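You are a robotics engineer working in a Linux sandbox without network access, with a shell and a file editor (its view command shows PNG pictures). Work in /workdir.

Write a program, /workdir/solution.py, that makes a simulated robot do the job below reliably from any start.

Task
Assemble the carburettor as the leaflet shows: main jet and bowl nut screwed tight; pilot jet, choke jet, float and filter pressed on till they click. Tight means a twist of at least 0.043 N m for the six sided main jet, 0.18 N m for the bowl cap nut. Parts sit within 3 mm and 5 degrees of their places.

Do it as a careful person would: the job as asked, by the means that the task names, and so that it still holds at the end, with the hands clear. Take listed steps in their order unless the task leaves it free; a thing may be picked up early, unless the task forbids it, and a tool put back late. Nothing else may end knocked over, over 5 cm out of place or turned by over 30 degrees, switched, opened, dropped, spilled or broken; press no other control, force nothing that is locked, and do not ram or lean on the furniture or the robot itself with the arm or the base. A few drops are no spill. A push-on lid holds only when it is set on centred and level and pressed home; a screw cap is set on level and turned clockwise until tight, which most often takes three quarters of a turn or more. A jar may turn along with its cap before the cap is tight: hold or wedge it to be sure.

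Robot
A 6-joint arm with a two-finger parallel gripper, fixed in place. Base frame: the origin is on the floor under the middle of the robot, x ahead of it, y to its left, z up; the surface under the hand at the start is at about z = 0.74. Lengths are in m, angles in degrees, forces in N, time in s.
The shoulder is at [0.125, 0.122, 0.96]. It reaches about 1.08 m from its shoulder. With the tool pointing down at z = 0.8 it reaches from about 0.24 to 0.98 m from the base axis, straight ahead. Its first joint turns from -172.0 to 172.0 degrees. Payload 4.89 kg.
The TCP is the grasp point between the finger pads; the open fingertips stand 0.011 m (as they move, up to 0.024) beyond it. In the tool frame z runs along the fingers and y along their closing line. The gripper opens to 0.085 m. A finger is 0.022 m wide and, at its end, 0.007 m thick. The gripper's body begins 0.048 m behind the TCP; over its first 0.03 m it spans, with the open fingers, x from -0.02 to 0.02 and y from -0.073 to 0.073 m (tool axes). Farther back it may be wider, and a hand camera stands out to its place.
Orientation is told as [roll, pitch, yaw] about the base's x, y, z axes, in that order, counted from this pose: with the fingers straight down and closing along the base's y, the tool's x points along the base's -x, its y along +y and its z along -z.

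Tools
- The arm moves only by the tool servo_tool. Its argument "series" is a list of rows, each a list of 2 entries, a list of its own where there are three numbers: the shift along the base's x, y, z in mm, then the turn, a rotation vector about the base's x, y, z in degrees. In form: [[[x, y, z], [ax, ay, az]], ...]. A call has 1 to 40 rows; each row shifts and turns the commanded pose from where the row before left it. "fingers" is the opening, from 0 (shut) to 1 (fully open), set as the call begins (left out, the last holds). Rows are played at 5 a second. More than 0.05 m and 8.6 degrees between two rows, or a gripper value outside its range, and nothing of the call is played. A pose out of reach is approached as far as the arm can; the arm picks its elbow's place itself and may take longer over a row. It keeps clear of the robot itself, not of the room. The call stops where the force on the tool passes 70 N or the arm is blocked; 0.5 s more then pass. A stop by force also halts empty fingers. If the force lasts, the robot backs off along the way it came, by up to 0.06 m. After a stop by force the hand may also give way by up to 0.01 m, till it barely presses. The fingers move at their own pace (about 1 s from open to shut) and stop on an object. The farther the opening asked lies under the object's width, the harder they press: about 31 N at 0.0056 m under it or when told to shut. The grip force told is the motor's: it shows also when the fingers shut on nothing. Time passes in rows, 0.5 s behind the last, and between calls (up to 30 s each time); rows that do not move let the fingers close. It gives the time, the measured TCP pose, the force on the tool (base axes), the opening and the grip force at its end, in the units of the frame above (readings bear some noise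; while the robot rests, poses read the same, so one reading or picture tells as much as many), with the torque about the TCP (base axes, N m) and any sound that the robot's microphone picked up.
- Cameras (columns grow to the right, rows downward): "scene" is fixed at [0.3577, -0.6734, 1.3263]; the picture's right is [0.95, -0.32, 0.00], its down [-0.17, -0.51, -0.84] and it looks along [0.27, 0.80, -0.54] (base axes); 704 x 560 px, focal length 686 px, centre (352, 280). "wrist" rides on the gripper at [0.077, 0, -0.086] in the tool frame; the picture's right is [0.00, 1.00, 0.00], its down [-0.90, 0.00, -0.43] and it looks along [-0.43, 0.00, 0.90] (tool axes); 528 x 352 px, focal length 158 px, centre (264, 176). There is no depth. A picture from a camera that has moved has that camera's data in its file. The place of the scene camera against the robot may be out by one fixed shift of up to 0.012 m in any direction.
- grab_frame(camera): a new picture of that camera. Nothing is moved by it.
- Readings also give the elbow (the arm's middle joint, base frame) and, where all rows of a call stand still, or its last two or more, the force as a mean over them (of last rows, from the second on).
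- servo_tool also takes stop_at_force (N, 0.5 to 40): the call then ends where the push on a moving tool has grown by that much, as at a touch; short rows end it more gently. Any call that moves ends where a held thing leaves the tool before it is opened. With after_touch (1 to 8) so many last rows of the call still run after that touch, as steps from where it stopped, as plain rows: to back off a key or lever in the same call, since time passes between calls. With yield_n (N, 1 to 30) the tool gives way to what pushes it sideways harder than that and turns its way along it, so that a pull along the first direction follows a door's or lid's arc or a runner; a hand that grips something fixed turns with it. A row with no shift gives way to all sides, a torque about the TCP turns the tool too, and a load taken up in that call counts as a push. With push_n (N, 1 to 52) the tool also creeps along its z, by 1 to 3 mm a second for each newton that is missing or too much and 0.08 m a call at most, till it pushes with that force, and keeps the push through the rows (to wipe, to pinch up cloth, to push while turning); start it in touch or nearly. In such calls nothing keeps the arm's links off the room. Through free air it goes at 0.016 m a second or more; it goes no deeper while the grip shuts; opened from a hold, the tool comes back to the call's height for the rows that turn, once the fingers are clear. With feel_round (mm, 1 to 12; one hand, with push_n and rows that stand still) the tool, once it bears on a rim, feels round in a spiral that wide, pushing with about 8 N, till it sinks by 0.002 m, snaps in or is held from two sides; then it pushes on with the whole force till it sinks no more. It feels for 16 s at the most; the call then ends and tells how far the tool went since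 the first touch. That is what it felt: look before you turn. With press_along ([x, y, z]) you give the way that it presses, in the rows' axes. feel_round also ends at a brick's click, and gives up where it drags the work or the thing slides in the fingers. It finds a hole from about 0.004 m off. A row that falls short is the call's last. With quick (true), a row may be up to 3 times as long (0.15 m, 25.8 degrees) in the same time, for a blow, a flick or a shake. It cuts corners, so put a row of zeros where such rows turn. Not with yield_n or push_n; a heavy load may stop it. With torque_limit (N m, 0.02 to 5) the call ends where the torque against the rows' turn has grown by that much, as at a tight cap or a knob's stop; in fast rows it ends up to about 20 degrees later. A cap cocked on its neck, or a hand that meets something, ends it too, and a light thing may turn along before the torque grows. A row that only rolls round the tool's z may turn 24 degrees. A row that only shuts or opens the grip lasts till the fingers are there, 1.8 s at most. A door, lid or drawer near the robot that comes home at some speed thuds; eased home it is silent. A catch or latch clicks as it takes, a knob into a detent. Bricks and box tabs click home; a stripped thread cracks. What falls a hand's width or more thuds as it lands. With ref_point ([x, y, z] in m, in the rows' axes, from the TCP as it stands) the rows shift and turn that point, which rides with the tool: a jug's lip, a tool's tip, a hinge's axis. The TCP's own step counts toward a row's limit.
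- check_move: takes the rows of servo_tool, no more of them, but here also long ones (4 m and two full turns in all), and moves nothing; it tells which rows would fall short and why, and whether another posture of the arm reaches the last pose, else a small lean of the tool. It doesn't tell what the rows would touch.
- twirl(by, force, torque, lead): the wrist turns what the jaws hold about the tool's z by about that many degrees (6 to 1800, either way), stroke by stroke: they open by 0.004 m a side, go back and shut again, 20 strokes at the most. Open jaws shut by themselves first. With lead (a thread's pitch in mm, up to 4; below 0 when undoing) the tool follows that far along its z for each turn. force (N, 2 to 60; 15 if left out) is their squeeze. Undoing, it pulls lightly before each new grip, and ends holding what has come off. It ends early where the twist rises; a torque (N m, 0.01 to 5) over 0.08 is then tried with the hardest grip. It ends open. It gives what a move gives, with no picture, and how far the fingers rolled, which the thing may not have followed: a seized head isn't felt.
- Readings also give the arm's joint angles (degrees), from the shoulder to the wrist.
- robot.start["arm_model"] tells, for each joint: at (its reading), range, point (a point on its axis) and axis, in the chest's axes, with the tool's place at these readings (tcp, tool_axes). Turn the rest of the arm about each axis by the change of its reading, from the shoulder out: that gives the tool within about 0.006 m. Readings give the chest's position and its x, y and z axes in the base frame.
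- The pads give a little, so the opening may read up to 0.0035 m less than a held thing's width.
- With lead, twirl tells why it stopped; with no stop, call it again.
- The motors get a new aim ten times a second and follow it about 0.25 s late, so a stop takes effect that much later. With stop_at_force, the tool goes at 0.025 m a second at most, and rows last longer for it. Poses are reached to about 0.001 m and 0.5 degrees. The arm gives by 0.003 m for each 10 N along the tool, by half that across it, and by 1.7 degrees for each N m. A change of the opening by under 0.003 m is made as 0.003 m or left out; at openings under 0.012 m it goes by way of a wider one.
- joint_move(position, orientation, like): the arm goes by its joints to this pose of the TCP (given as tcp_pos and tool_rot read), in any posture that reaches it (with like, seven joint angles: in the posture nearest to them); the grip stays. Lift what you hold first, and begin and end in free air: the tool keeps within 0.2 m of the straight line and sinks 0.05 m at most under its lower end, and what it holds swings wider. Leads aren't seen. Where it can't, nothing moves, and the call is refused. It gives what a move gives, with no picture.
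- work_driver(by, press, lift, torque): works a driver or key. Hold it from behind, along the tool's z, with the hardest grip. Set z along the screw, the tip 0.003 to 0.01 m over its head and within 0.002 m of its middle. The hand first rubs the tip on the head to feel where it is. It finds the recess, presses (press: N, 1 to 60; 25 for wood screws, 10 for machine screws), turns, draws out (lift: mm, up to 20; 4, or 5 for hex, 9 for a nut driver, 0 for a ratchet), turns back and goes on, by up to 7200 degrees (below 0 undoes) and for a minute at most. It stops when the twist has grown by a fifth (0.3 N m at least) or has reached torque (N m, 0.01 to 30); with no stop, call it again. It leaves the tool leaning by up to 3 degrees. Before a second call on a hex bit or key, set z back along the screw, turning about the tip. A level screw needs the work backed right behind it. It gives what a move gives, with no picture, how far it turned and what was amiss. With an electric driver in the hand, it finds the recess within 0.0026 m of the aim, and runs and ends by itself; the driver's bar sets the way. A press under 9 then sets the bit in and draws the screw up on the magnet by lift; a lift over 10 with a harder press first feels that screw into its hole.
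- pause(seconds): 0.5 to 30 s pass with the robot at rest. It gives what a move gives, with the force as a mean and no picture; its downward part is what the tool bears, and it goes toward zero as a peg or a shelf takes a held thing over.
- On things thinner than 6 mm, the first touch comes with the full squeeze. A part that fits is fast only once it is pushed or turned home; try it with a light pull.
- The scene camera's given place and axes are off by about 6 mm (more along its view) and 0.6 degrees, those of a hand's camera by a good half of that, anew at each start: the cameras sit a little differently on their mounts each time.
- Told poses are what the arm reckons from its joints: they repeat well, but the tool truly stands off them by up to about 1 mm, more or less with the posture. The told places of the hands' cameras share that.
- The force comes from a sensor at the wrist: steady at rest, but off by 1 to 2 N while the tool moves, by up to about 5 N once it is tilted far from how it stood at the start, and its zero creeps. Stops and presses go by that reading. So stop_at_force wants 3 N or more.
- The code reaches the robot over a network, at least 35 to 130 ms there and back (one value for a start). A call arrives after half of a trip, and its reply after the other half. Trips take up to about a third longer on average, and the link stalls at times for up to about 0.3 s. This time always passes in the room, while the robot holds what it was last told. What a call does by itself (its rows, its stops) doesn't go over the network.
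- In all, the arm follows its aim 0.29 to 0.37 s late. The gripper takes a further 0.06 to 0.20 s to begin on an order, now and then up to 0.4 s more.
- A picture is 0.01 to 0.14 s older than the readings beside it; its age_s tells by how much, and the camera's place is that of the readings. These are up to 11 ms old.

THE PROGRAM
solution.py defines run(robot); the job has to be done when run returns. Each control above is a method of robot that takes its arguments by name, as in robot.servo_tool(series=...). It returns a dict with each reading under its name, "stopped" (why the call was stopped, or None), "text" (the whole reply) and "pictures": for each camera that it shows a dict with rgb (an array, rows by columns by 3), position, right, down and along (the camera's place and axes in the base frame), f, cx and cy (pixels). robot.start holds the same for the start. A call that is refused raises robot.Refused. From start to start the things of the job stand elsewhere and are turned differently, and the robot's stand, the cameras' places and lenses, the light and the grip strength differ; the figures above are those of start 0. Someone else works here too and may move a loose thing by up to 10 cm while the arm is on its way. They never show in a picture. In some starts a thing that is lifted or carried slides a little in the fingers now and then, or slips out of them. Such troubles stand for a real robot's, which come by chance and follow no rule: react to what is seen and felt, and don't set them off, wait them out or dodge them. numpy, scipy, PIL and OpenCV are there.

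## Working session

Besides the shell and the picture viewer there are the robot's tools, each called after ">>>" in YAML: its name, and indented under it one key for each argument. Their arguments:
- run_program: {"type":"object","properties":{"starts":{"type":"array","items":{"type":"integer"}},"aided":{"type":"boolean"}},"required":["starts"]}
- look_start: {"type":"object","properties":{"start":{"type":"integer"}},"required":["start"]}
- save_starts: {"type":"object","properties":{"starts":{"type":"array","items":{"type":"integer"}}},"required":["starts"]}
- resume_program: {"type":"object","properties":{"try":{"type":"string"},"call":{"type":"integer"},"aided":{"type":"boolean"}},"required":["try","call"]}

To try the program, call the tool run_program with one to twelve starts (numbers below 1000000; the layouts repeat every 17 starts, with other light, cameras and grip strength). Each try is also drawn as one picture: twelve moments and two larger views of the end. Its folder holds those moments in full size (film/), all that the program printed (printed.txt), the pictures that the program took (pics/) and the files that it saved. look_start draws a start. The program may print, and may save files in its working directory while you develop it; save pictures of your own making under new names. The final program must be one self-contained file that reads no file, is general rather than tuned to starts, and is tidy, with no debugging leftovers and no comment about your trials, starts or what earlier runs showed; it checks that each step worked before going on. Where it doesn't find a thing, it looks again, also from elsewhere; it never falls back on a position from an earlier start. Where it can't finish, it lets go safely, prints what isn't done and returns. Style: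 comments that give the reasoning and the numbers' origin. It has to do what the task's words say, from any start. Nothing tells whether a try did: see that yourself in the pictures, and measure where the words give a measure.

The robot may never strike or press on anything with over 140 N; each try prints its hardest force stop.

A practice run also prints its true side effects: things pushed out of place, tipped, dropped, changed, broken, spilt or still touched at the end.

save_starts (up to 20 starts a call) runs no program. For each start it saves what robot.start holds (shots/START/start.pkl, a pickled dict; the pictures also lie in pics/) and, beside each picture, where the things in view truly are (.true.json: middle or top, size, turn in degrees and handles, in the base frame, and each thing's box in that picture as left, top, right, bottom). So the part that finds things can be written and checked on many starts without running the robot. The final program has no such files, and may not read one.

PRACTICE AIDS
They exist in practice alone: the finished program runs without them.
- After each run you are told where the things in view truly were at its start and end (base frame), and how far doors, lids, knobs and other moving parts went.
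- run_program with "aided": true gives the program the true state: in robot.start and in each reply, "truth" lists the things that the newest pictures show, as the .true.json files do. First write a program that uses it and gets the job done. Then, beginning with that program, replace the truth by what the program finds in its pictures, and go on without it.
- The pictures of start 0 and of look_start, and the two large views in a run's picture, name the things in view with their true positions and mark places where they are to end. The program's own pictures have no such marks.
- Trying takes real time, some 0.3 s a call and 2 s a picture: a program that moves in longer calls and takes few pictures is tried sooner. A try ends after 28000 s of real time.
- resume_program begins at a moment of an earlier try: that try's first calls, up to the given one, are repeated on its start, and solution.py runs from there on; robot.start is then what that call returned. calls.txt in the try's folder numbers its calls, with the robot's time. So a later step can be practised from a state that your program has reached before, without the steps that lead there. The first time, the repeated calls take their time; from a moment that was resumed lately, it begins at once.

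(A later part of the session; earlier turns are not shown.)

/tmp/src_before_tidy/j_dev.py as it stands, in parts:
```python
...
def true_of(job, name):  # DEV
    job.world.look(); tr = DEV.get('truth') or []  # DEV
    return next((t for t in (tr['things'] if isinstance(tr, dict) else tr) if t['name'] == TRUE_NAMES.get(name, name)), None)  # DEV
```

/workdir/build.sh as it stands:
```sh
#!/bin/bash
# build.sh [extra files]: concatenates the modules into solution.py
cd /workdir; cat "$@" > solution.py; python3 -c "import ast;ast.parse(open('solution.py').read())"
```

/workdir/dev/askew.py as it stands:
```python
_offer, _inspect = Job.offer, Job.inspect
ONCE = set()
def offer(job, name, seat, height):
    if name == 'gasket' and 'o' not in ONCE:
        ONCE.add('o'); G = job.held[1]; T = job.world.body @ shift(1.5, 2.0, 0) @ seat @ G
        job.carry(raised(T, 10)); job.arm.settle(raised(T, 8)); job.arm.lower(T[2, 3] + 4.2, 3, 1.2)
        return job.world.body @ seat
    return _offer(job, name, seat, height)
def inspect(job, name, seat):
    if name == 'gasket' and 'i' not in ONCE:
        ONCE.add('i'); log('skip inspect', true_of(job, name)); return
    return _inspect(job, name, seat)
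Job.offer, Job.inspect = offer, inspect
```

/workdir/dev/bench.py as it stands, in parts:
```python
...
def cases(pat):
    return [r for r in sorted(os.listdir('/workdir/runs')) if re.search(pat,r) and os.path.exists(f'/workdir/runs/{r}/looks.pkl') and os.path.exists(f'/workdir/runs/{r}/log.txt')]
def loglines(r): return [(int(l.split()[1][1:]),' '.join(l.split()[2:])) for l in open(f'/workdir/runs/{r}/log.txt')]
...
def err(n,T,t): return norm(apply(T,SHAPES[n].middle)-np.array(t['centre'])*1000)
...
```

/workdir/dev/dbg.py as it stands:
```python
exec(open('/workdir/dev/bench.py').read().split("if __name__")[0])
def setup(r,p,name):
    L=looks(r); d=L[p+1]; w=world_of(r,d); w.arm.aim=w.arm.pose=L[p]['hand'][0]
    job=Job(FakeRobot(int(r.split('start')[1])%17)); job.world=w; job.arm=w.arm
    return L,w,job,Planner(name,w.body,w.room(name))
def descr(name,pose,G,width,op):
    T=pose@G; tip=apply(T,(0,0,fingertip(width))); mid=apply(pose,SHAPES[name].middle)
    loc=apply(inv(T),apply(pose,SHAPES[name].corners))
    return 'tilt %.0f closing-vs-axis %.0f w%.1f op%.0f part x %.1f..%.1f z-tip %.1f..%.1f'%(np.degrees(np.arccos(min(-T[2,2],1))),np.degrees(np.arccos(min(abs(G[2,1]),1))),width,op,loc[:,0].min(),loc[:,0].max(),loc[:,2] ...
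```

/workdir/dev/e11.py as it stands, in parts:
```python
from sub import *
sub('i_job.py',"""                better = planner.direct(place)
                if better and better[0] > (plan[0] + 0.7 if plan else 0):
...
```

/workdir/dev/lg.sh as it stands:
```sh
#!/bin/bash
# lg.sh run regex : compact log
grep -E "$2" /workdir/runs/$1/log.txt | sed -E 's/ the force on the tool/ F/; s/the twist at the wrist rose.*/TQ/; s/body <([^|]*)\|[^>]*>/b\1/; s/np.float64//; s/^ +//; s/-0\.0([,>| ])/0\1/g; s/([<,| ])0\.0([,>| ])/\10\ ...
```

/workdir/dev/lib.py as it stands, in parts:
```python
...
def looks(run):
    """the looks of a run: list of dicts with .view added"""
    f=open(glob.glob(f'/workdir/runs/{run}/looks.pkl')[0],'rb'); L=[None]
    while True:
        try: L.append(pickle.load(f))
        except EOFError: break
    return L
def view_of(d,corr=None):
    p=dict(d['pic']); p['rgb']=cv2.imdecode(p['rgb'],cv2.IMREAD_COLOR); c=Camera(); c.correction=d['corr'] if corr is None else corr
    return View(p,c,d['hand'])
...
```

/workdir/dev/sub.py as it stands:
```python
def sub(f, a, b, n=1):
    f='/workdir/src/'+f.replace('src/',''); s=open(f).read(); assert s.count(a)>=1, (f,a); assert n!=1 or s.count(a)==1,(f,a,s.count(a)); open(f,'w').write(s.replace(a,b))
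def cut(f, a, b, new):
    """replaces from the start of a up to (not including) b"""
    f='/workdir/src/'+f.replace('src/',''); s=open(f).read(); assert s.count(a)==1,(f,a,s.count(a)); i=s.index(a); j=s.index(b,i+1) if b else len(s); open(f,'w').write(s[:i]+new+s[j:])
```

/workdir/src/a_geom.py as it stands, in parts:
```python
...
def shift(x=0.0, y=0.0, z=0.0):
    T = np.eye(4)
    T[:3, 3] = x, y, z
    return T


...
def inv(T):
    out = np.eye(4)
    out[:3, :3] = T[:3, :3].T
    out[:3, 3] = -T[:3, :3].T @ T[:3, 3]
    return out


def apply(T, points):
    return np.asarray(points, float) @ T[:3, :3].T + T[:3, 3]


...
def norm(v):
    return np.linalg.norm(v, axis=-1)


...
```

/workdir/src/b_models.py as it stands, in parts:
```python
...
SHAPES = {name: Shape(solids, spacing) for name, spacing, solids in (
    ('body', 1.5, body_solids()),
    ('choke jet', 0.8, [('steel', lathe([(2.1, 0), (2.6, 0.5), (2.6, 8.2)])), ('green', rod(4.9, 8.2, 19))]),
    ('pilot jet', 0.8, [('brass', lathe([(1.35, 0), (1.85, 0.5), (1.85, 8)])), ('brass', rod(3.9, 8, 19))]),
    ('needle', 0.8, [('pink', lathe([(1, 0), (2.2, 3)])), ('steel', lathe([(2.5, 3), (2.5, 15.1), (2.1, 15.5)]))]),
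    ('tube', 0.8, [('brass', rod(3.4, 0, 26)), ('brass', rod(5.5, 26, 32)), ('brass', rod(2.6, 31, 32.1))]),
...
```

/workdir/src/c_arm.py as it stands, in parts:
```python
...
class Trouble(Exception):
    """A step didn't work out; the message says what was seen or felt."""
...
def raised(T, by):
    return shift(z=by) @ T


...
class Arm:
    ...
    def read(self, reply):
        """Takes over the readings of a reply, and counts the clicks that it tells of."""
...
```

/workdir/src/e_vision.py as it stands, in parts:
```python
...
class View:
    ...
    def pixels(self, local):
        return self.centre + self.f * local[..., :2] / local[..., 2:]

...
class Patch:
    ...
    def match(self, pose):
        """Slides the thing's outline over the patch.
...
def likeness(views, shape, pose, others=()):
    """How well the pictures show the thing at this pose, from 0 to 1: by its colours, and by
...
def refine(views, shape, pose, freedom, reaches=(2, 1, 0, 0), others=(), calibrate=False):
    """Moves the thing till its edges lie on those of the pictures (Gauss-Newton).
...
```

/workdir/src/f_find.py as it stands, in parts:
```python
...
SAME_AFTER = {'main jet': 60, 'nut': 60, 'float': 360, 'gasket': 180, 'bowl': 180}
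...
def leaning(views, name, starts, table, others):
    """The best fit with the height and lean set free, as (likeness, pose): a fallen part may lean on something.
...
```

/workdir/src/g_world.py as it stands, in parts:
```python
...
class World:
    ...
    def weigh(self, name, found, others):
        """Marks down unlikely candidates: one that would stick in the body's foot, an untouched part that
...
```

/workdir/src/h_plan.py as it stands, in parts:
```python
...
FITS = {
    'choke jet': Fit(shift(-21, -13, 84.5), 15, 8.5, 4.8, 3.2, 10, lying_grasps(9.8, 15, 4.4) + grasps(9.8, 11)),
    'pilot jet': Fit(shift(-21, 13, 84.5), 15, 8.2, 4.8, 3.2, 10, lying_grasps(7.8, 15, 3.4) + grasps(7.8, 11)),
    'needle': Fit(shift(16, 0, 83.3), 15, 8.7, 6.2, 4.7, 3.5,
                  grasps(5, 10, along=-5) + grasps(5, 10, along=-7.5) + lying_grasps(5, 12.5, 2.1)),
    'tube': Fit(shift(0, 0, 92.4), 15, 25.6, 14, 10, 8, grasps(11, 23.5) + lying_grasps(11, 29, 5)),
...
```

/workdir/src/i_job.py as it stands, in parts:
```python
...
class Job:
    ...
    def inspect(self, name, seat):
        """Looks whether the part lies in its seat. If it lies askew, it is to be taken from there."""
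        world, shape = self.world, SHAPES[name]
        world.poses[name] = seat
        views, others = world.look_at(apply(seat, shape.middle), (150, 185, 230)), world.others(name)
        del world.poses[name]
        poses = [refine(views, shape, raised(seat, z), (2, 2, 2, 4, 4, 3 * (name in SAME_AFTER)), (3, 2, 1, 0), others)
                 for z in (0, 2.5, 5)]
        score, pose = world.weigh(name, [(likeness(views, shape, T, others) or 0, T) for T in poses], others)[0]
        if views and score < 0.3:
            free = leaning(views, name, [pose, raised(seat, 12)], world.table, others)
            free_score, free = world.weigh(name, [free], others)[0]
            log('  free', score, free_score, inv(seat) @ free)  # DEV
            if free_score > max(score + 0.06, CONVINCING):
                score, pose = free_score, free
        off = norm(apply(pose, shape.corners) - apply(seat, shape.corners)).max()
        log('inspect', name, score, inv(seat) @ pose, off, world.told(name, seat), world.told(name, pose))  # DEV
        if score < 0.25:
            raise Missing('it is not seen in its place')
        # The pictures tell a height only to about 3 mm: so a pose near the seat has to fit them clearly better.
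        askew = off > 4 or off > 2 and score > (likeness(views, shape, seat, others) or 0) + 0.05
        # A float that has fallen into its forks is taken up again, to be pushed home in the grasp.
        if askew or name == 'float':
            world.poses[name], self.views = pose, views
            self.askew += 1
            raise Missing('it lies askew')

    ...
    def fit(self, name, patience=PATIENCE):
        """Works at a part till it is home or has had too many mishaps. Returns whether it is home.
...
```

>>> resume_program:
  try: "054_start136"
  call: 253
  aided: true

```text
start 136: the program ran to its end; ended at 1079 s after 171 calls; force stops 0; side effects: none; picture: runs/058_start136/film.png
truly, at the start (base frame, m): bowl gasket middle [0.638, -0.255, 0.755], turned -113.0 degrees; drilled float bowl middle [0.547, -0.055, 0.756], turned 2.0 degrees; fibre washer middle [0.638, 0.097, 0.758], turned -92.0 degrees; pilot jet middle [0.654, -0.159, 0.744], turned -40.0 degrees; choke jet middle [0.608, -0.018, 0.745], turned -142.0 degrees; six sided main jet middle [0.716, 0.134, 0.744], turned -11.0 degrees; twin float middle [0.741, 0.241, 0.749], turned 53.0 degrees; bowl cap nut middle [0.725, -0.173, 0.751], turned -139.0 degrees; fuel filter middle [0.623, -0.07, 0.751], turned -137.0 degrees; ribbed board middle [0.638, -0.255, 0.747], turned -113.0 degrees; peg block middle [0.74, -0.31, 0.748], turned -90.0 degrees; jet block middle [0.614, 0.143, 0.748], turned -92.0 degrees; ten amp fuse middle [0.653, -0.44, 0.759], turned -90.0 degrees; carburettor leaflet middle [0.904, 0.05, 0.873], turned -91.0 degrees; fifteen amp fuse middle [0.707, -0.44, 0.759], turned -90.0 degrees; thirty amp fuse middle [0.653, -0.47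, 0.759], turned -90.0 degrees
truly, at the end (base frame, m): bowl gasket middle [0.7, -0.04, 0.821], turned -90.0 degrees; drilled float bowl middle [0.7, -0.04, 0.837], turned 90.0 degrees; fibre washer middle [0.7, -0.04, 0.854], turned -107.0 degrees; bowl cap nut middle [0.7, -0.04, 0.866], turned -148.0 degrees; fuel filter middle [0.726, -0.09, 0.84], turned -77.0 degrees; carburettor leaflet middle [0.904, 0.05, 0.873], turned -91.0 degrees; ribbed board middle [0.638, -0.255, 0.747], turned -113.0 degrees; peg block middle [0.74, -0.31, 0.748], turned -90.0 degrees; jet block middle [0.614, 0.143, 0.748], turned -92.0 degrees; fifteen amp fuse middle [0.707, -0.44, 0.759], turned -90.0 degrees; ten amp fuse middle [0.653, -0.44, 0.759], turned -90.0 degrees; twenty amp fuse middle [0.707, -0.47, 0.759], turned -90.0 degrees; thirty amp fuse middle [0.653, -0.47, 0.759], turned -90.0 degrees; slotted block middle [0.68, -0.485, 0.748], turned -90.0 degrees; fifteen amp fuse middle [0.707, -0.5, 0.759], turned -90.0 degrees
The carburettor is assembled.
```

```bash
cd /workdir && dev/lg.sh 058_start136 'skip|offer|inspect' 175 | head; sed -i 's/shift(1.5, 2.0, 0)/shift(2.5, 3.0, 0)/' dev/askew.py; ./build.sh src/[a-j]_*.py dev/askew.py
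```

```text
698 p13 skip inspect {'name': 'bowl gasket', 'centre': [0.701, -0.039, 0.824], 'size': [0.06, 0.068, 0.002], 'yaw': -89.0, 'tilt': 5, 'foot_top_z': [0.819, 0.83]}
744 p18 offer bowl 0.00 0 <-0.1,0.6,4.6|1.2,-0.5,0.2> 0.2,0.7,0.6  F
752 p20 inspect bowl 0.62 <0.4,-0.1,0.4|-0.2,0,0.1> 0.68 TRUE 0.1,0.5,0.2 tilt 0 TRUE 0.2,0.9,-0.2 tilt 0
792 p25 offer washer 0.00 0 <-0.3,0.3,3.3|-0.1,0,0.1> 0.2,0.7,1.0  F
799 p27 inspect washer 0.83 <-0.5,0.5,-0.3|2.7,-3.0,0> 1.39 TRUE -0.1,0.7,0.5 tilt 0 TRUE 0.3,0.1,0.9 tilt 0
832 p32 offer nut 0.00 0 <-0.2,0.2,4.0|0.2,0.1,-0.1> 0.9,0.7,1.1  F
1072 p41 offer filter 0.00 0 <-0.4,-0.2,1.2|-0.3,0.5,-0.2> -1.2,3.3,5.3 None
```

>>> resume_program:
  try: "054_start136"
  call: 253
  aided: true

```text
start 136: the program ran to its end; ended at 1753 s after 501 calls; force stops 0; side effects: none; picture: runs/059_start136/film.png
truly, at the start (base frame, m): bowl gasket middle [0.638, -0.255, 0.755], turned -113.0 degrees; drilled float bowl middle [0.547, -0.055, 0.756], turned 2.0 degrees; fibre washer middle [0.638, 0.097, 0.758], turned -92.0 degrees; pilot jet middle [0.654, -0.159, 0.744], turned -40.0 degrees; choke jet middle [0.608, -0.018, 0.745], turned -142.0 degrees; six sided main jet middle [0.716, 0.134, 0.744], turned -11.0 degrees; twin float middle [0.741, 0.241, 0.749], turned 53.0 degrees; bowl cap nut middle [0.725, -0.173, 0.751], turned -139.0 degrees; fuel filter middle [0.623, -0.07, 0.751], turned -137.0 degrees; ribbed board middle [0.638, -0.255, 0.747], turned -113.0 degrees; peg block middle [0.74, -0.31, 0.748], turned -90.0 degrees; jet block middle [0.614, 0.143, 0.748], turned -92.0 degrees; ten amp fuse middle [0.653, -0.44, 0.759], turned -90.0 degrees; carburettor leaflet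 middle [0.904, 0.05, 0.873], turned -91.0 degrees; fifteen amp fuse middle [0.707, -0.44, 0.759], turned -90.0 degrees; thirty amp fuse middle [0.653, -0.47, 0.759], turned -90.0 degrees
truly, at the end (base frame, m): bowl gasket middle [0.701, -0.035, 0.821], turned -89.0 degrees; drilled float bowl middle [0.7, -0.041, 0.837], turned 90.0 degrees; bowl cap nut middle [0.7, -0.04, 0.866], turned 72.0 degrees; fuel filter middle [0.726, -0.09, 0.84], turned -76.0 degrees; carburettor leaflet middle [0.904, 0.05, 0.873], turned -91.0 degrees; ribbed board middle [0.638, -0.255, 0.747], turned -113.0 degrees; peg block middle [0.74, -0.31, 0.748], turned -90.0 degrees; jet block middle [0.614, 0.143, 0.748], turned -92.0 degrees; fifteen amp fuse middle [0.707, -0.44, 0.759], turned -90.0 degrees; ten amp fuse middle [0.653, -0.44, 0.759], turned -90.0 degrees; twenty amp fuse middle [0.707, -0.47, 0.759], turned -90.0 degrees; thirty amp fuse middle [0.653, -0.47, 0.759], turned -90.0 degrees; slotted block middle [0.68, -0.485, 0.748], turned -90.0 degrees; fifteen amp fuse middle [0.707, -0.5, 0.759], turned -90.0 degrees; ten amp fuse middle [0.653, -0.5, 0.759], turned -90.0 degrees
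bowl: it lies askew
bowl: it lies askew
bowl: something under it keeps it askew
gasket: it lies askew
gasket: it was not found on the bench
bowl: it lies askew
bowl: it lies askew
bowl: something under it keeps it askew
gasket: it lies askew
gasket: it slipped out of the fingers
gasket: it lies askew
gasket: the fingers did not close on it
The carburettor is assembled.
```

```bash
cd /workdir && dev/lg.sh 059_start136 'skip|offer|inspect|free|TROUBLE|plan|grip|laid|see gask|last look gask|lifted|SLIP' 165 | sed -n '/skip/,/plan washer/p' | sed -E 's/TROUBLE/!/; s/ tilt / t/g; s/TRUE /T/g' | cut -c1-135
```

```text
707 p13 skip inspect {'name': 'bowl gasket', 'centre': [0.702, -0.037, 0.824], 'size': [0.06, 0.068, 0.002], 'yaw': -89.0, 'tilt': 6, '
715 p15 plan bowl <-152.9,-13.8,0|0.0,0,1.8> ((4.3), 0) T-0.1,0.7,0.6 t0
731 p16 grip bowl 58.00 42.50
733 p17 lifted T0.4,0.5,-0.4 t0
756 p18 offer bowl 0.00 0 <-0.6,0.4,4.2|-0.1,0.8,-0.1> 0.3,0.5,0.5  F
764 p20 inspect bowl 0.65 <-0.3,0.1,4.3|-0.5,-0.3,0.3> 4.72 T0.3,0.5,3.9 t0 T0.1,0.1,-0.4 t0
764 p20 ! bowl it lies askew
766 p20 plan bowl <-0.1,0.4,86.0|-0.6,0.1,-89.6> ((4.5), 0) T0.1,0.1,-0.4 t0
780 p21 grip bowl 58.00 43.00
782 p22 lifted T0,1.2,-0.4 t1
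802 p23 offer bowl 0.00 0 <0.1,0.2,4.9|0.6,0.3,0.3> 0.1,0.8,1.1  F
809 p25 inspect bowl 0.66 <0,0.2,4.5|-0.4,-0.3,0.5> 4.93 T0.4,0.6,4.2 t0 T0.1,0.5,-0.3 t0
809 p25 ! bowl it lies askew
812 p25 plan bowl <-0.1,0,86.0|-0.6,0.1,-89.3> ((4.5), 0) T0.1,0.5,-0.3 t0
825 p26 grip bowl 58.00 43.30
827 p27 lifted T-0.1,0.1,0.1 t1
827 p27 ! bowl something under it keeps it askew
838 p27 laid bowl 1.15
849 p29 inspect gasket 0.34 <-0.8,1.1,-3.8|-3.8,-5.4,0.5> 8.66 T2.1,3.6,3.4 t6 T1.0,2.8,7.2 t6
849 p29 ! gasket it lies askew
852 p29 plan gasket <1.1,0.8,76.2|-7.2,-1.2,-89.4> None T1.0,2.8,7.2 t6
892 p33   see gasket []
961 p41   see gasket []
1058 p69   see gasket []
1058 p69 ! gasket it was not found on the bench
1066 p71 inspect gasket 0.30 <-0.5,-1.4,0.8|-3.1,0.4,-0.6> 3.12 T2.1,3.6,3.4 t6 T0.7,4.1,2.6 t6
1074 p73 plan bowl <40.7,140.2,0|0.0,0,0> ((4.2), 0) T-0.5,0.1,0.6 t0
1093 p74 grip bowl 58.00 42.70
1095 p75 lifted T-0.5,1.4,0.7 t0
1117 p76 offer bowl 0.00 0 <0.1,-0.3,3.6|-0.2,-0.2,-0.2> 0.1,0.7,1.5  F
1124 p78 inspect bowl 0.62 <0.3,-0.5,4.3|-0.4,-0.1,-0.3> 4.62 T-0.7,0.7,4.0 t0 T-0.3,1.0,-0.3 t0
1124 p78 ! bowl it lies askew
1127 p78 plan bowl <-0.7,-0.4,86.0|-0.4,0.3,-90.1> ((4.5), 0) T-0.3,1.0,-0.3 t0
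1137 p79 grip bowl 58.00 42.50
1139 p80 lifted T0.2,0.5,-0.2 t0
1159 p81 offer bowl 0.00 0 <-0.2,0.5,5.4|1.0,-0.2,0.2> 0.1,0.7,1.5  F
1167 p83 inspect bowl 0.66 <0,0.3,4.4|-0.3,-0.4,0.4> 4.82 T0.4,0.6,4.1 t0 T0,0.6,-0.3 t0
1167 p83 ! bowl it lies askew
1169 p83 plan bowl <0,-0.1,85.9|-0.6,0,-89.4> ((4.5), 0) T0,0.6,-0.3 t0
1179 p84 grip bowl 58.00 42.70
1181 p85 lifted T0.1,1.0,0 t0
1181 p85 ! bowl something under it keeps it askew
1192 p85 laid bowl 0.81
1203 p87   free 0.28 0.60 <3.3,-3.1,2.8|3.0,4.4,0.4>
1203 p87 inspect gasket 0.60 <3.3,-3.1,2.8|3.0,4.4,0.4> 8.21 T3.1,3.6,3.4 t6 T0,0.2,0.6 t6
1203 p87 ! gasket it lies askew
1218 p87 plan gasket <3.1,3.3,82.8|-1.0,5.8,90.3> ((1.9), 9) T0,0.2,0.6 t6
1225 p88 last look gasket 0.46 T0,0.2,0.6 t6
1247 p88 grip gasket 60.00 3.00
1249 p88 ! gasket it slipped out of the fingers
1249 p89 SLIP gasket <3.1,3.5,122.1|-0.8,5.9,90.6> T0,0.0,-38.7 t6
1258 p91   free 0.27 0.47 <3.1,-2.5,4.6|3.9,4.0,0.6>
1258 p91 inspect gasket 0.47 <3.1,-2.5,4.6|3.9,4.0,0.6> 9.71 T3.1,3.6,3.4 t6 T0.5,0.5,-1.2 t6
1258 p91 ! gasket it lies askew
1274 p91 plan gasket <2.5,3.1,84.6|-0.1,6.1,90.5> ((3.4), 2) T0.5,0.5,-1.2 t6
1278 p92 last look gasket 0.60 T0.5,0.5,-1.2 t6
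1334 p92 grip gasket 63.50 0.10
1336 p92 ! gasket the fingers did not close on it
1343 p94 inspect gasket 0.36 <-0.8,-0.5,-0.1|0.8,-0.9,0.8> 1.63 T0.1,3.6,-0.6 t1 T-0.5,4.4,-0.4 t1
1352 p96 plan bowl <39.8,180.3,0|0.0,0,-0.1> ((4.2), 0) T-0.3,0,0.6 t0
1365 p97 grip bowl 58.00 42.70
1367 p98 lifted T0.1,1.0,-0.5 t0
1387 p99 offer bowl 0.00 0 <0,-0.1,0.2|-0.2,0.9,0.1> -0.2,0.9,0.9  F
1395 p101 inspect bowl 0.65 <0.3,-0.1,0|0.2,0.9,0.1> 1.07 T0,0.4,0 t1 T0.1,1.0,0.1 t1
1402 p103 plan washer <-61.0,137.8,17.0|0,0.0,-1.1> ((3.0), 0) T0.2,0.2,0.2 t0
```

```bash
cd /workdir; cat > dev/t62.py <<'E'
exec(open('/workdir/dev/dbg.py').read())
def one(r):
    out=[]; L=None; seen=0
    for p,l in loglines(r):
        m=re.match(r'inspect (gasket)',l)
        if not m: continue
        L=L or looks(r); n=m.group(1); d=L[p]; 
        if n not in d['poses']: continue
        seat=d['poses'][n]; V=[view_of(L[p-1]),view_of(d)]; o=oth(d,n); sh=SHAPES[n]; t=tru(d,n)
        if t is None or err(n,seat,t)>30: continue
        t0=time.time()
        P=[refine(V,sh,seat@shift(x,y,z),(2,2,2,4,4,3),(3,2,1,0),o) for x in (0,-4,4) for y in (0,-4,4) for z in (0,3.5)]
        s,T=max(((likeness(V,sh,T,o) or 0,T) for T in P),key=lambda f:f[0]); t1=time.time()
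        s2,T2=leaning(V,n,[T,raised(seat,12)],seat[2,3]-80,o); t2=time.time()
        c=apply(T,sh.corners)-apply(seat,sh.corners); h=likeness(V,sh,seat,o) or 0
        out.append((r[1:3]+'_'+r[9:],p,err(n,seat,t),t['tilt'],h,s-h,norm(c).max(),err(n,T,t),s2-h,err(n,T2,t),t1-t0,t2-t1))
    return out
from multiprocessing import Pool
with Pool(2) as P: R=sum(P.map(one,cases('^0(52|53|54|55|56|57|59)')),[])
import pickle; pickle.dump(R,open('/tmp/t62.pkl','wb'))
f=lambda x:'%s p%d true %.1f t%d | seat %.2f gain %.2f off %.1f err %.1f | free %.2f err %.1f'%x[:10]
bad=[x for x in R if x[2]>2 or x[3]%180>2]; good=[x for x in R if x not in bad]
for x in bad: print(f(x))
print(len(good),'seat',np.sort([x[4] for x in good]).round(2)[:8])
for x in sorted(good,key=lambda x:-x[5])[:6]+sorted(good,key=lambda x:-x[8])[:4]: print(f(x))
print(np.mean([x[10:] for x in R],0))
E
time python3 dev/t62.py
```

```text
Still running in the background as job /tmp/bash_jobs.1000/5139c7ffeb5d (pid 15319).
```

```bash
cat /tmp/bash_jobs.1000/5139c7ffeb5d/stdout
```

```text
54_136 p64 true 2.9 t4 | seat 0.41 gain 0.12 off 2.6 err 2.7 | free 0.10 err 4.5
55_136 p20 true 4.8 t6 | seat 0.31 gain 0.08 off 5.4 err 1.0 | free 0.09 err 1.6
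55_136 p25 true 3.6 t4 | seat 0.35 gain 0.12 off 5.1 err 0.5 | free 0.13 err 0.5
56_149 p71 true 2.4 t0 | seat 0.42 gain 0.05 off 1.1 err 2.0 | free 0.06 err 2.0
57_155 p52 true 2.4 t4 | seat 0.29 gain 0.08 off 4.5 err 1.2 | free 0.08 err 1.2
59_136 p29 true 5.4 t6 | seat 0.23 gain 0.24 off 7.7 err 0.9 | free 0.24 err 1.5
59_136 p71 true 5.4 t6 | seat 0.26 gain 0.30 off 9.0 err 1.1 | free 0.30 err 1.2
59_136 p87 true 5.9 t6 | seat 0.22 gain 0.39 off 8.0 err 0.7 | free 0.36 err 1.2
59_136 p91 true 5.9 t6 | seat 0.22 gain 0.26 off 8.5 err 0.9 | free 0.25 err 1.5
59_136 p94 true 3.6 t1 | seat 0.31 gain 0.14 off 4.2 err 0.8 | free 0.14 err 0.9
53 seat [0.32 0.32 0.32 0.32 0.33 0.33 0.34 0.34]
56_145 p63 true 0.7 t0 | seat 0.44 gain 0.08 off 1.4 err 1.2 | free 0.07 err 1.2
52_114 p63 true 1.2 t0 | seat 0.40 gain 0.08 off 1.3 err 1.4 | free 0.08 err 1.3
54_135 p68 true 0.6 t0 | seat 0.32 gain 0.07 off 0.9 err 1.1 | free 0.09 err 1.4
52_112 p64 true 0.6 t0 | seat 0.32 gain 0.07 off 1.0 err 1.3 | free 0.07 err 1.3
54_131 p52 true 0.4 t0 | seat 0.46 gain 0.06 off 1.4 err 1.0 | free 0.06 err 1.0
57_163 p64 true 0.6 t0 | seat 0.42 gain 0.06 off 1.6 err 1.3 | free 0.08 err 0.8
54_135 p68 true 0.6 t0 | seat 0.32 gain 0.07 off 0.9 err 1.1 | free 0.09 err 1.4
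57_163 p64 true 0.6 t0 | seat 0.42 gain 0.06 off 1.6 err 1.3 | free 0.08 err 0.8
52_114 p63 true 1.2 t0 | seat 0.40 gain 0.08 off 1.3 err 1.4 | free 0.08 err 1.3
56_145 p63 true 0.7 t0 | seat 0.44 gain 0.08 off 1.4 err 1.2 | free 0.07 err 1.2
[ 7.48 32.6 ]
```

```bash
cd /workdir && cat > /tmp/e.py <<'E'
exec(open('/workdir/dev/sub.py').read())
f='i_job.py'
cut(f,"        poses = [refine(views, shape, raised(seat, z)","        score, pose = world.weigh(","""        # The gasket's frame is 4 mm wide: that far aside, its inner edge would pass for its outer one.
        asides = (0, -4, 4) if name == 'gasket' else (0,)
        poses = [refine(views, shape, seat @ shift(*start), (2, 2, 2, 4, 4, 3 * (name in SAME_AFTER)),
                        (3, 2, 1, 0), others) for start in product(asides, asides, (0, 3.5))]
""")
sub(f,"askew = off > 4 or off > 2 and score >","askew = off > 2 and score >")
E
python3 /tmp/e.py; sed -n '/def inspect/,/def secure/p' src/i_job.py | grep -v 'DEV$'; head -3 runs/059_start136/calls.txt; grep -c grab_frame runs/059_start136/calls.txt; grep grab_frame runs/059_start136/calls.txt | awk '$2>1335 && $2<1346'; dev/lg.sh 059_start136 'plan gasket|at part|grip gasket' | sed -n '/^1274/,/^1334/p'; cat > dev/regasket.py <<'E'
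def experiment(job):
    w = job.world; w.fitted.add('gasket'); w.poses['gasket'] = w.body @ FITS['gasket'].seat
    job.fit('gasket'); print(true_of(job, 'gasket')); raise Trouble('end of experiment')
E
echo 059_start136 > dev/resume.txt; ./build.sh src/[a-j]_*.py dev/regasket.py
```

```text
    def inspect(self, name, seat):
        """Looks whether the part lies in its seat. If it lies askew, it is to be taken from there."""
        world, shape = self.world, SHAPES[name]
        world.poses[name] = seat
        views, others = world.look_at(apply(seat, shape.middle), (150, 185, 230)), world.others(name)
        del world.poses[name]
        # The gasket's frame is 4 mm wide: that far aside, its inner edge would pass for its outer one.
        asides = (0, -4, 4) if name == 'gasket' else (0,)
        poses = [refine(views, shape, seat @ shift(*start), (2, 2, 2, 4, 4, 3 * (name in SAME_AFTER)),
                        (3, 2, 1, 0), others) for start in product(asides, asides, (0, 3.5))]
        score, pose = world.weigh(name, [(likeness(views, shape, T, others) or 0, T) for T in poses], others)[0]
        if views and score < 0.3:
            free = leaning(views, name, [pose, raised(seat, 12)], world.table, others)
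            free_score, free = world.weigh(name, [free], others)[0]
            if free_score > max(score + 0.06, CONVINCING):
                score, pose = free_score, free
        off = norm(apply(pose, shape.corners) - apply(seat, shape.corners)).max()
        if score < 0.25:
            raise Missing('it is not seen in its place')
        # The pictures tell a height only to about 3 mm: so a pose near the seat has to fit them clearly better.
        askew = off > 2 and score > (likeness(views, shape, seat, others) or 0) + 0.05
        # A float that has fallen into its forks is taken up again, to be pushed home in the grasp.
        if askew or name == 'float':
            world.poses[name], self.views = pose, views
            self.askew += 1
            raise Missing('it lies askew')

    def secure(self, name, seat):
1 5.6 s servo_tool
2 5.7 s grab_frame
3 10.5 s servo_tool
180
628 1340.1 s grab_frame
630 1343.4 s grab_frame
1274 p91 plan gasket <2.5,3.1,84.6|-0.1,6.1,90.5> ((3.4), 2) TRUE 0.5,0.5,-1.2 tilt 6
1283 p92 at part <0.1,-0.7,0.4|0,-0.2,0.3> None
1334 p92 grip gasket 63.50 0.10
```

>>> resume_program:
  try: "059_start136"
  call: 630
  aided: true

```text
start 136: the program ran to its end; ended at 1689 s after 210 calls; force stops 0; side effects: bowl gasket broken; picture: runs/060_start136/film.png
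truly, at the start (base frame, m): bowl gasket middle [0.638, -0.255, 0.755], turned -113.0 degrees; drilled float bowl middle [0.547, -0.055, 0.756], turned 2.0 degrees; fibre washer middle [0.638, 0.097, 0.758], turned -92.0 degrees; pilot jet middle [0.654, -0.159, 0.744], turned -40.0 degrees; choke jet middle [0.608, -0.018, 0.745], turned -142.0 degrees; six sided main jet middle [0.716, 0.134, 0.744], turned -11.0 degrees; twin float middle [0.741, 0.241, 0.749], turned 53.0 degrees; bowl cap nut middle [0.725, -0.173, 0.751], turned -139.0 degrees; fuel filter middle [0.623, -0.07, 0.751], turned -137.0 degrees; ribbed board middle [0.638, -0.255, 0.747], turned -113.0 degrees; peg block middle [0.74, -0.31, 0.748], turned -90.0 degrees; jet block middle [0.614, 0.143, 0.748], turned -92.0 degrees; ten amp fuse middle [0.653, -0.44, 0.759], turned -90.0 degrees; carburettor leaflet middle [0.904, 0.05, 0.873], turned -91.0 degrees; fifteen amp fuse middle [0.707, -0.44, 0.759], turned -90.0 degrees; thirty amp fuse middle [0.653, -0.47, 0.759], turned -90.0 degrees
truly, at the end (base frame, m): emulsion tube middle [0.7, -0.04, 0.849], turned -43.0 degrees; bowl gasket middle [0.7, -0.036, 0.821], turned -89.0 degrees; drilled float bowl middle [0.738, 0.14, 0.756], turned -180.0 degrees; fibre washer middle [0.638, 0.097, 0.758], turned -92.0 degrees; pilot jet middle [0.679, -0.027, 0.835], turned 55.0 degrees; choke jet middle [0.679, -0.053, 0.835], turned -85.0 degrees; six sided main jet middle [0.7, -0.04, 0.867], turned -33.0 degrees; twin float middle [0.706, -0.04, 0.838], turned -90.0 degrees; bowl cap nut middle [0.725, -0.173, 0.751], turned -139.0 degrees; fuel filter middle [0.623, -0.07, 0.751], turned -137.0 degrees; carburettor leaflet middle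 [0.904, 0.05, 0.873], turned -91.0 degrees; jet block middle [0.614, 0.143, 0.748], turned -92.0 degrees; ribbed board middle [0.638, -0.255, 0.747], turned -113.0 degrees; peg block middle [0.74, -0.31, 0.748], turned -90.0 degrees
gasket: it lies askew
gasket: it slipped out of the fingers
gasket: it lies askew
gasket: it slipped out of the fingers
gasket: it lies askew
gasket: it was not found on the bench
gasket: it lies askew
gasket: it slipped out of the fingers
{'name': 'bowl gasket', 'centre': [0.7, -0.036, 0.821], 'size': [0.06, 0.068, 0.002], 'yaw': -89.0, 'tilt': 1, 'foot_top_z': [0.819, 0.822]}
end of experiment
Not fitted: gasket, bowl, washer, nut, filter
```

```bash
cd /workdir && dev/lg.sh 060_start136 'offer|inspect|plan|grip|at part|lifted' 165 | sed -E 's/TROUBLE/!/; s/ tilt / t/g; s/TRUE /T/g' | cut -c1-125 | head -16; grep -n "grip gasket" runs/059_start136/log.txt | cut -c1-60; python3 - <<'E'
exec(open('/workdir/dev/dbg.py').read())
r='060_start136'; L=looks(r); tiles=[]
for p in (1,2,3):
    v=view_of(L[p]); B=L[p]['poses']['body']; uv=v.pixels(apply(inv(v.pose),apply(B,(0,0,82)))).astype(int)
    t=v.rgb[max(uv[1]-55,0):uv[1]+55,max(uv[0]-55,0):uv[0]+55]; tiles.append(cv2.resize(t,(440,440),interpolation=cv2.INTER_CUBIC))
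cv2.imwrite('/workdir/v/n.png',np.hstack(tiles)[...,::-1])
E
```

```text
1350 p2 inspect gasket 0.47 <3.6,-0.5,0.5|-0.5,-0.7,0.7> 4.20 T0.1,3.6,-0.6 t1 T-0.3,0,-1.1 t1
1354 p2 plan gasket <0.5,3.6,80.5|0.1,-0.9,90.7> ((3.8), 2) T-0.3,0,-1.1 t1
1368 p3 at part <-0.2,-0.2,-0.3|-0.3,0.1,0> None
1404 p3 grip gasket 65.50 1.60
1414 p6 inspect gasket 0.49 <4.2,-0.7,0.1|0.3,-0.8,0.8> 4.78 T1.1,4.6,-0.6 t1 T0.4,0.4,-0.7 t1
1419 p6 plan gasket <0.7,4.2,80.1|0.8,-0.4,90.8> ((3.3), 2) T0.4,0.4,-0.7 t1
1430 p7 at part <-0.6,-0.2,0|-0.1,-0.2,-0.4> None
1447 p7 grip gasket 67.30 1.90
1457 p10 inspect gasket 0.50 <4.0,-0.7,-0.5|-0.6,0.4,0.9> 4.68 T0.1,4.6,0.4 t1 T-0.6,0.6,0.9 t1
1461 p10 plan gasket <0.7,4.0,79.5|-0.8,-0.2,90.9> None T-0.6,0.6,0.9 t1
1633 p51 inspect gasket 0.44 <4.2,-0.3,0.2|-1.1,1.7,0.7> 4.95 T0.1,4.6,0.4 t1 T-0.2,0.4,0.2 t1
1637 p51 plan gasket <0.3,4.2,80.2|-2.2,0.5,90.7> ((0.4), 4) T-0.2,0.4,0.2 t1
1655 p52 at part <-0.1,-0.5,-0.5|-0.4,0.1,0.2> None
1684 p52 grip gasket 66.50 2.50
5: 692 p11 grip gasket 68.00 3.10
87:1247 p88 grip gasket 60.00 3.00
96:1334 p92 grip gasket 63.50 0.10
```

View /workdir/v/n.png

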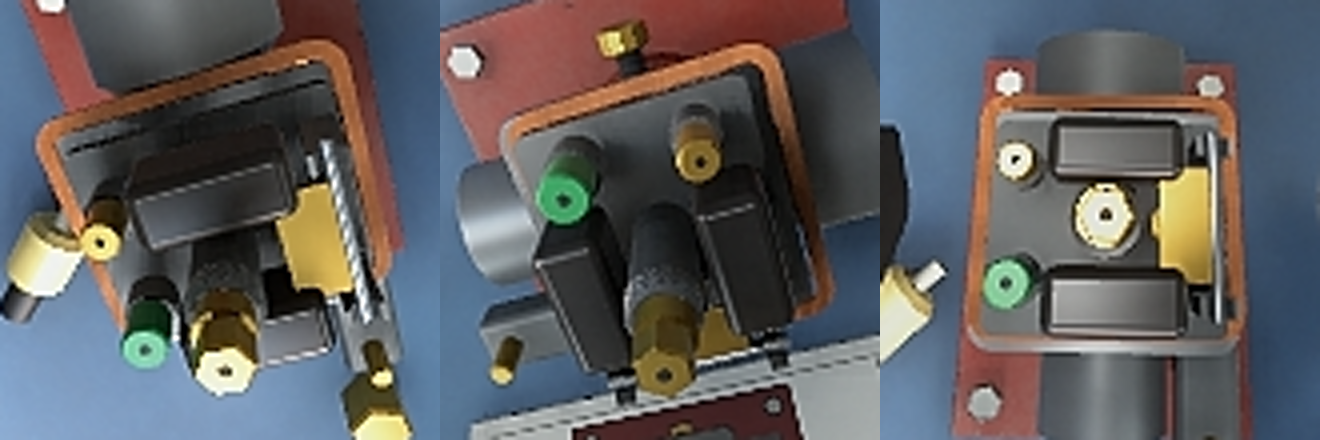

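```bash
cd /workdir && ls && ls src dev && cat final.sh build.sh && wc -l src/*.py
```

```text
build.sh
dev
final.sh
pics
runs
shots
solution.py
src
start0
v
dev:
askew.py
base0.py
bench.py
body.pkl
body2.pkl
c1.py
cal.pkl
callof.sh
cands.pkl
crop.py
dbg.py
drop.py
drop2.py
e1.py
e10.py
e11.py
e2.py
e3.py
e4.py
e5.py
e6.py
e7.py
e8.py
e9.py
feel.py
fitlib.py
gather.py
hov.py
juggle.py
lg.sh
lib.py
m1.py
m2.py
m3.py
m4.py
m5.py
mont.py
onbody.py
one.py
parts.pkl
regasket.py
resume.txt
sh.py
sh.sh
slides.py
stock0.pkl
stock1.pkl
stock10.pkl
stock11.pkl
stock12.pkl
stock13.pkl
stock14.pkl
stock15.pkl
stock16.pkl
stock2.pkl
stock3.pkl
stock4.pkl
stock5.pkl
stock6.pkl
stock7.pkl
stock8.pkl
stock9.pkl
sub.py
t1.py
t10.py
t11.py
t12.py
t13.py
t14.py
t15.py
t16.py
t17.py
t18.py
t19.py
t2.py
t20.py
t21.py
t22.py
t23.py
t24.py
t25.py
t26.py
t27.py
t28.py
t29.py
t3.py
t30.py
t31.py
t32.py
t4.py
t40.py
t41.py
t42.py
t43.py
t44.py
t45.py
t46.py
t47.py
t5.py
t50.py
t51.py
t52.py
t53.py
t54.py
t55.py
t56.py
t57.py
t58.py
t59.py
t6.py
t60.py
t61.py
t62.py
t7.py
t8.py
t9.py
util.py
x0.py
x1.py
x2.py
x3.py

src:
a_geom.py
b_models.py
c_arm.py
d_hand.py
e_vision.py
f_find.py
g_world.py
h_plan.py
i_job.py
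j_dev.py
#!/bin/bash
# final.sh: the program without development lines
cd /workdir; cat src/[a-i]_*.py | grep -v '# DEV$' > solution.py; python3 -c "import ast;ast.parse(open('solution.py').read())"; grep -n 'DEV\|log(' solution.py | grep -v np.log; wc -l solution.py
#!/bin/bash
# build.sh [extra files]: concatenates the modules into solution.py
cd /workdir; cat "$@" > solution.py; python3 -c "import ast;ast.parse(open('solution.py').read())"
   191 src/a_geom.py
    90 src/b_models.py
   168 src/c_arm.py
    98 src/d_hand.py
   333 src/e_vision.py
   286 src/f_find.py
   343 src/g_world.py
   262 src/h_plan.py
   464 src/i_job.py
    56 src/j_dev.py
  2291 total
```

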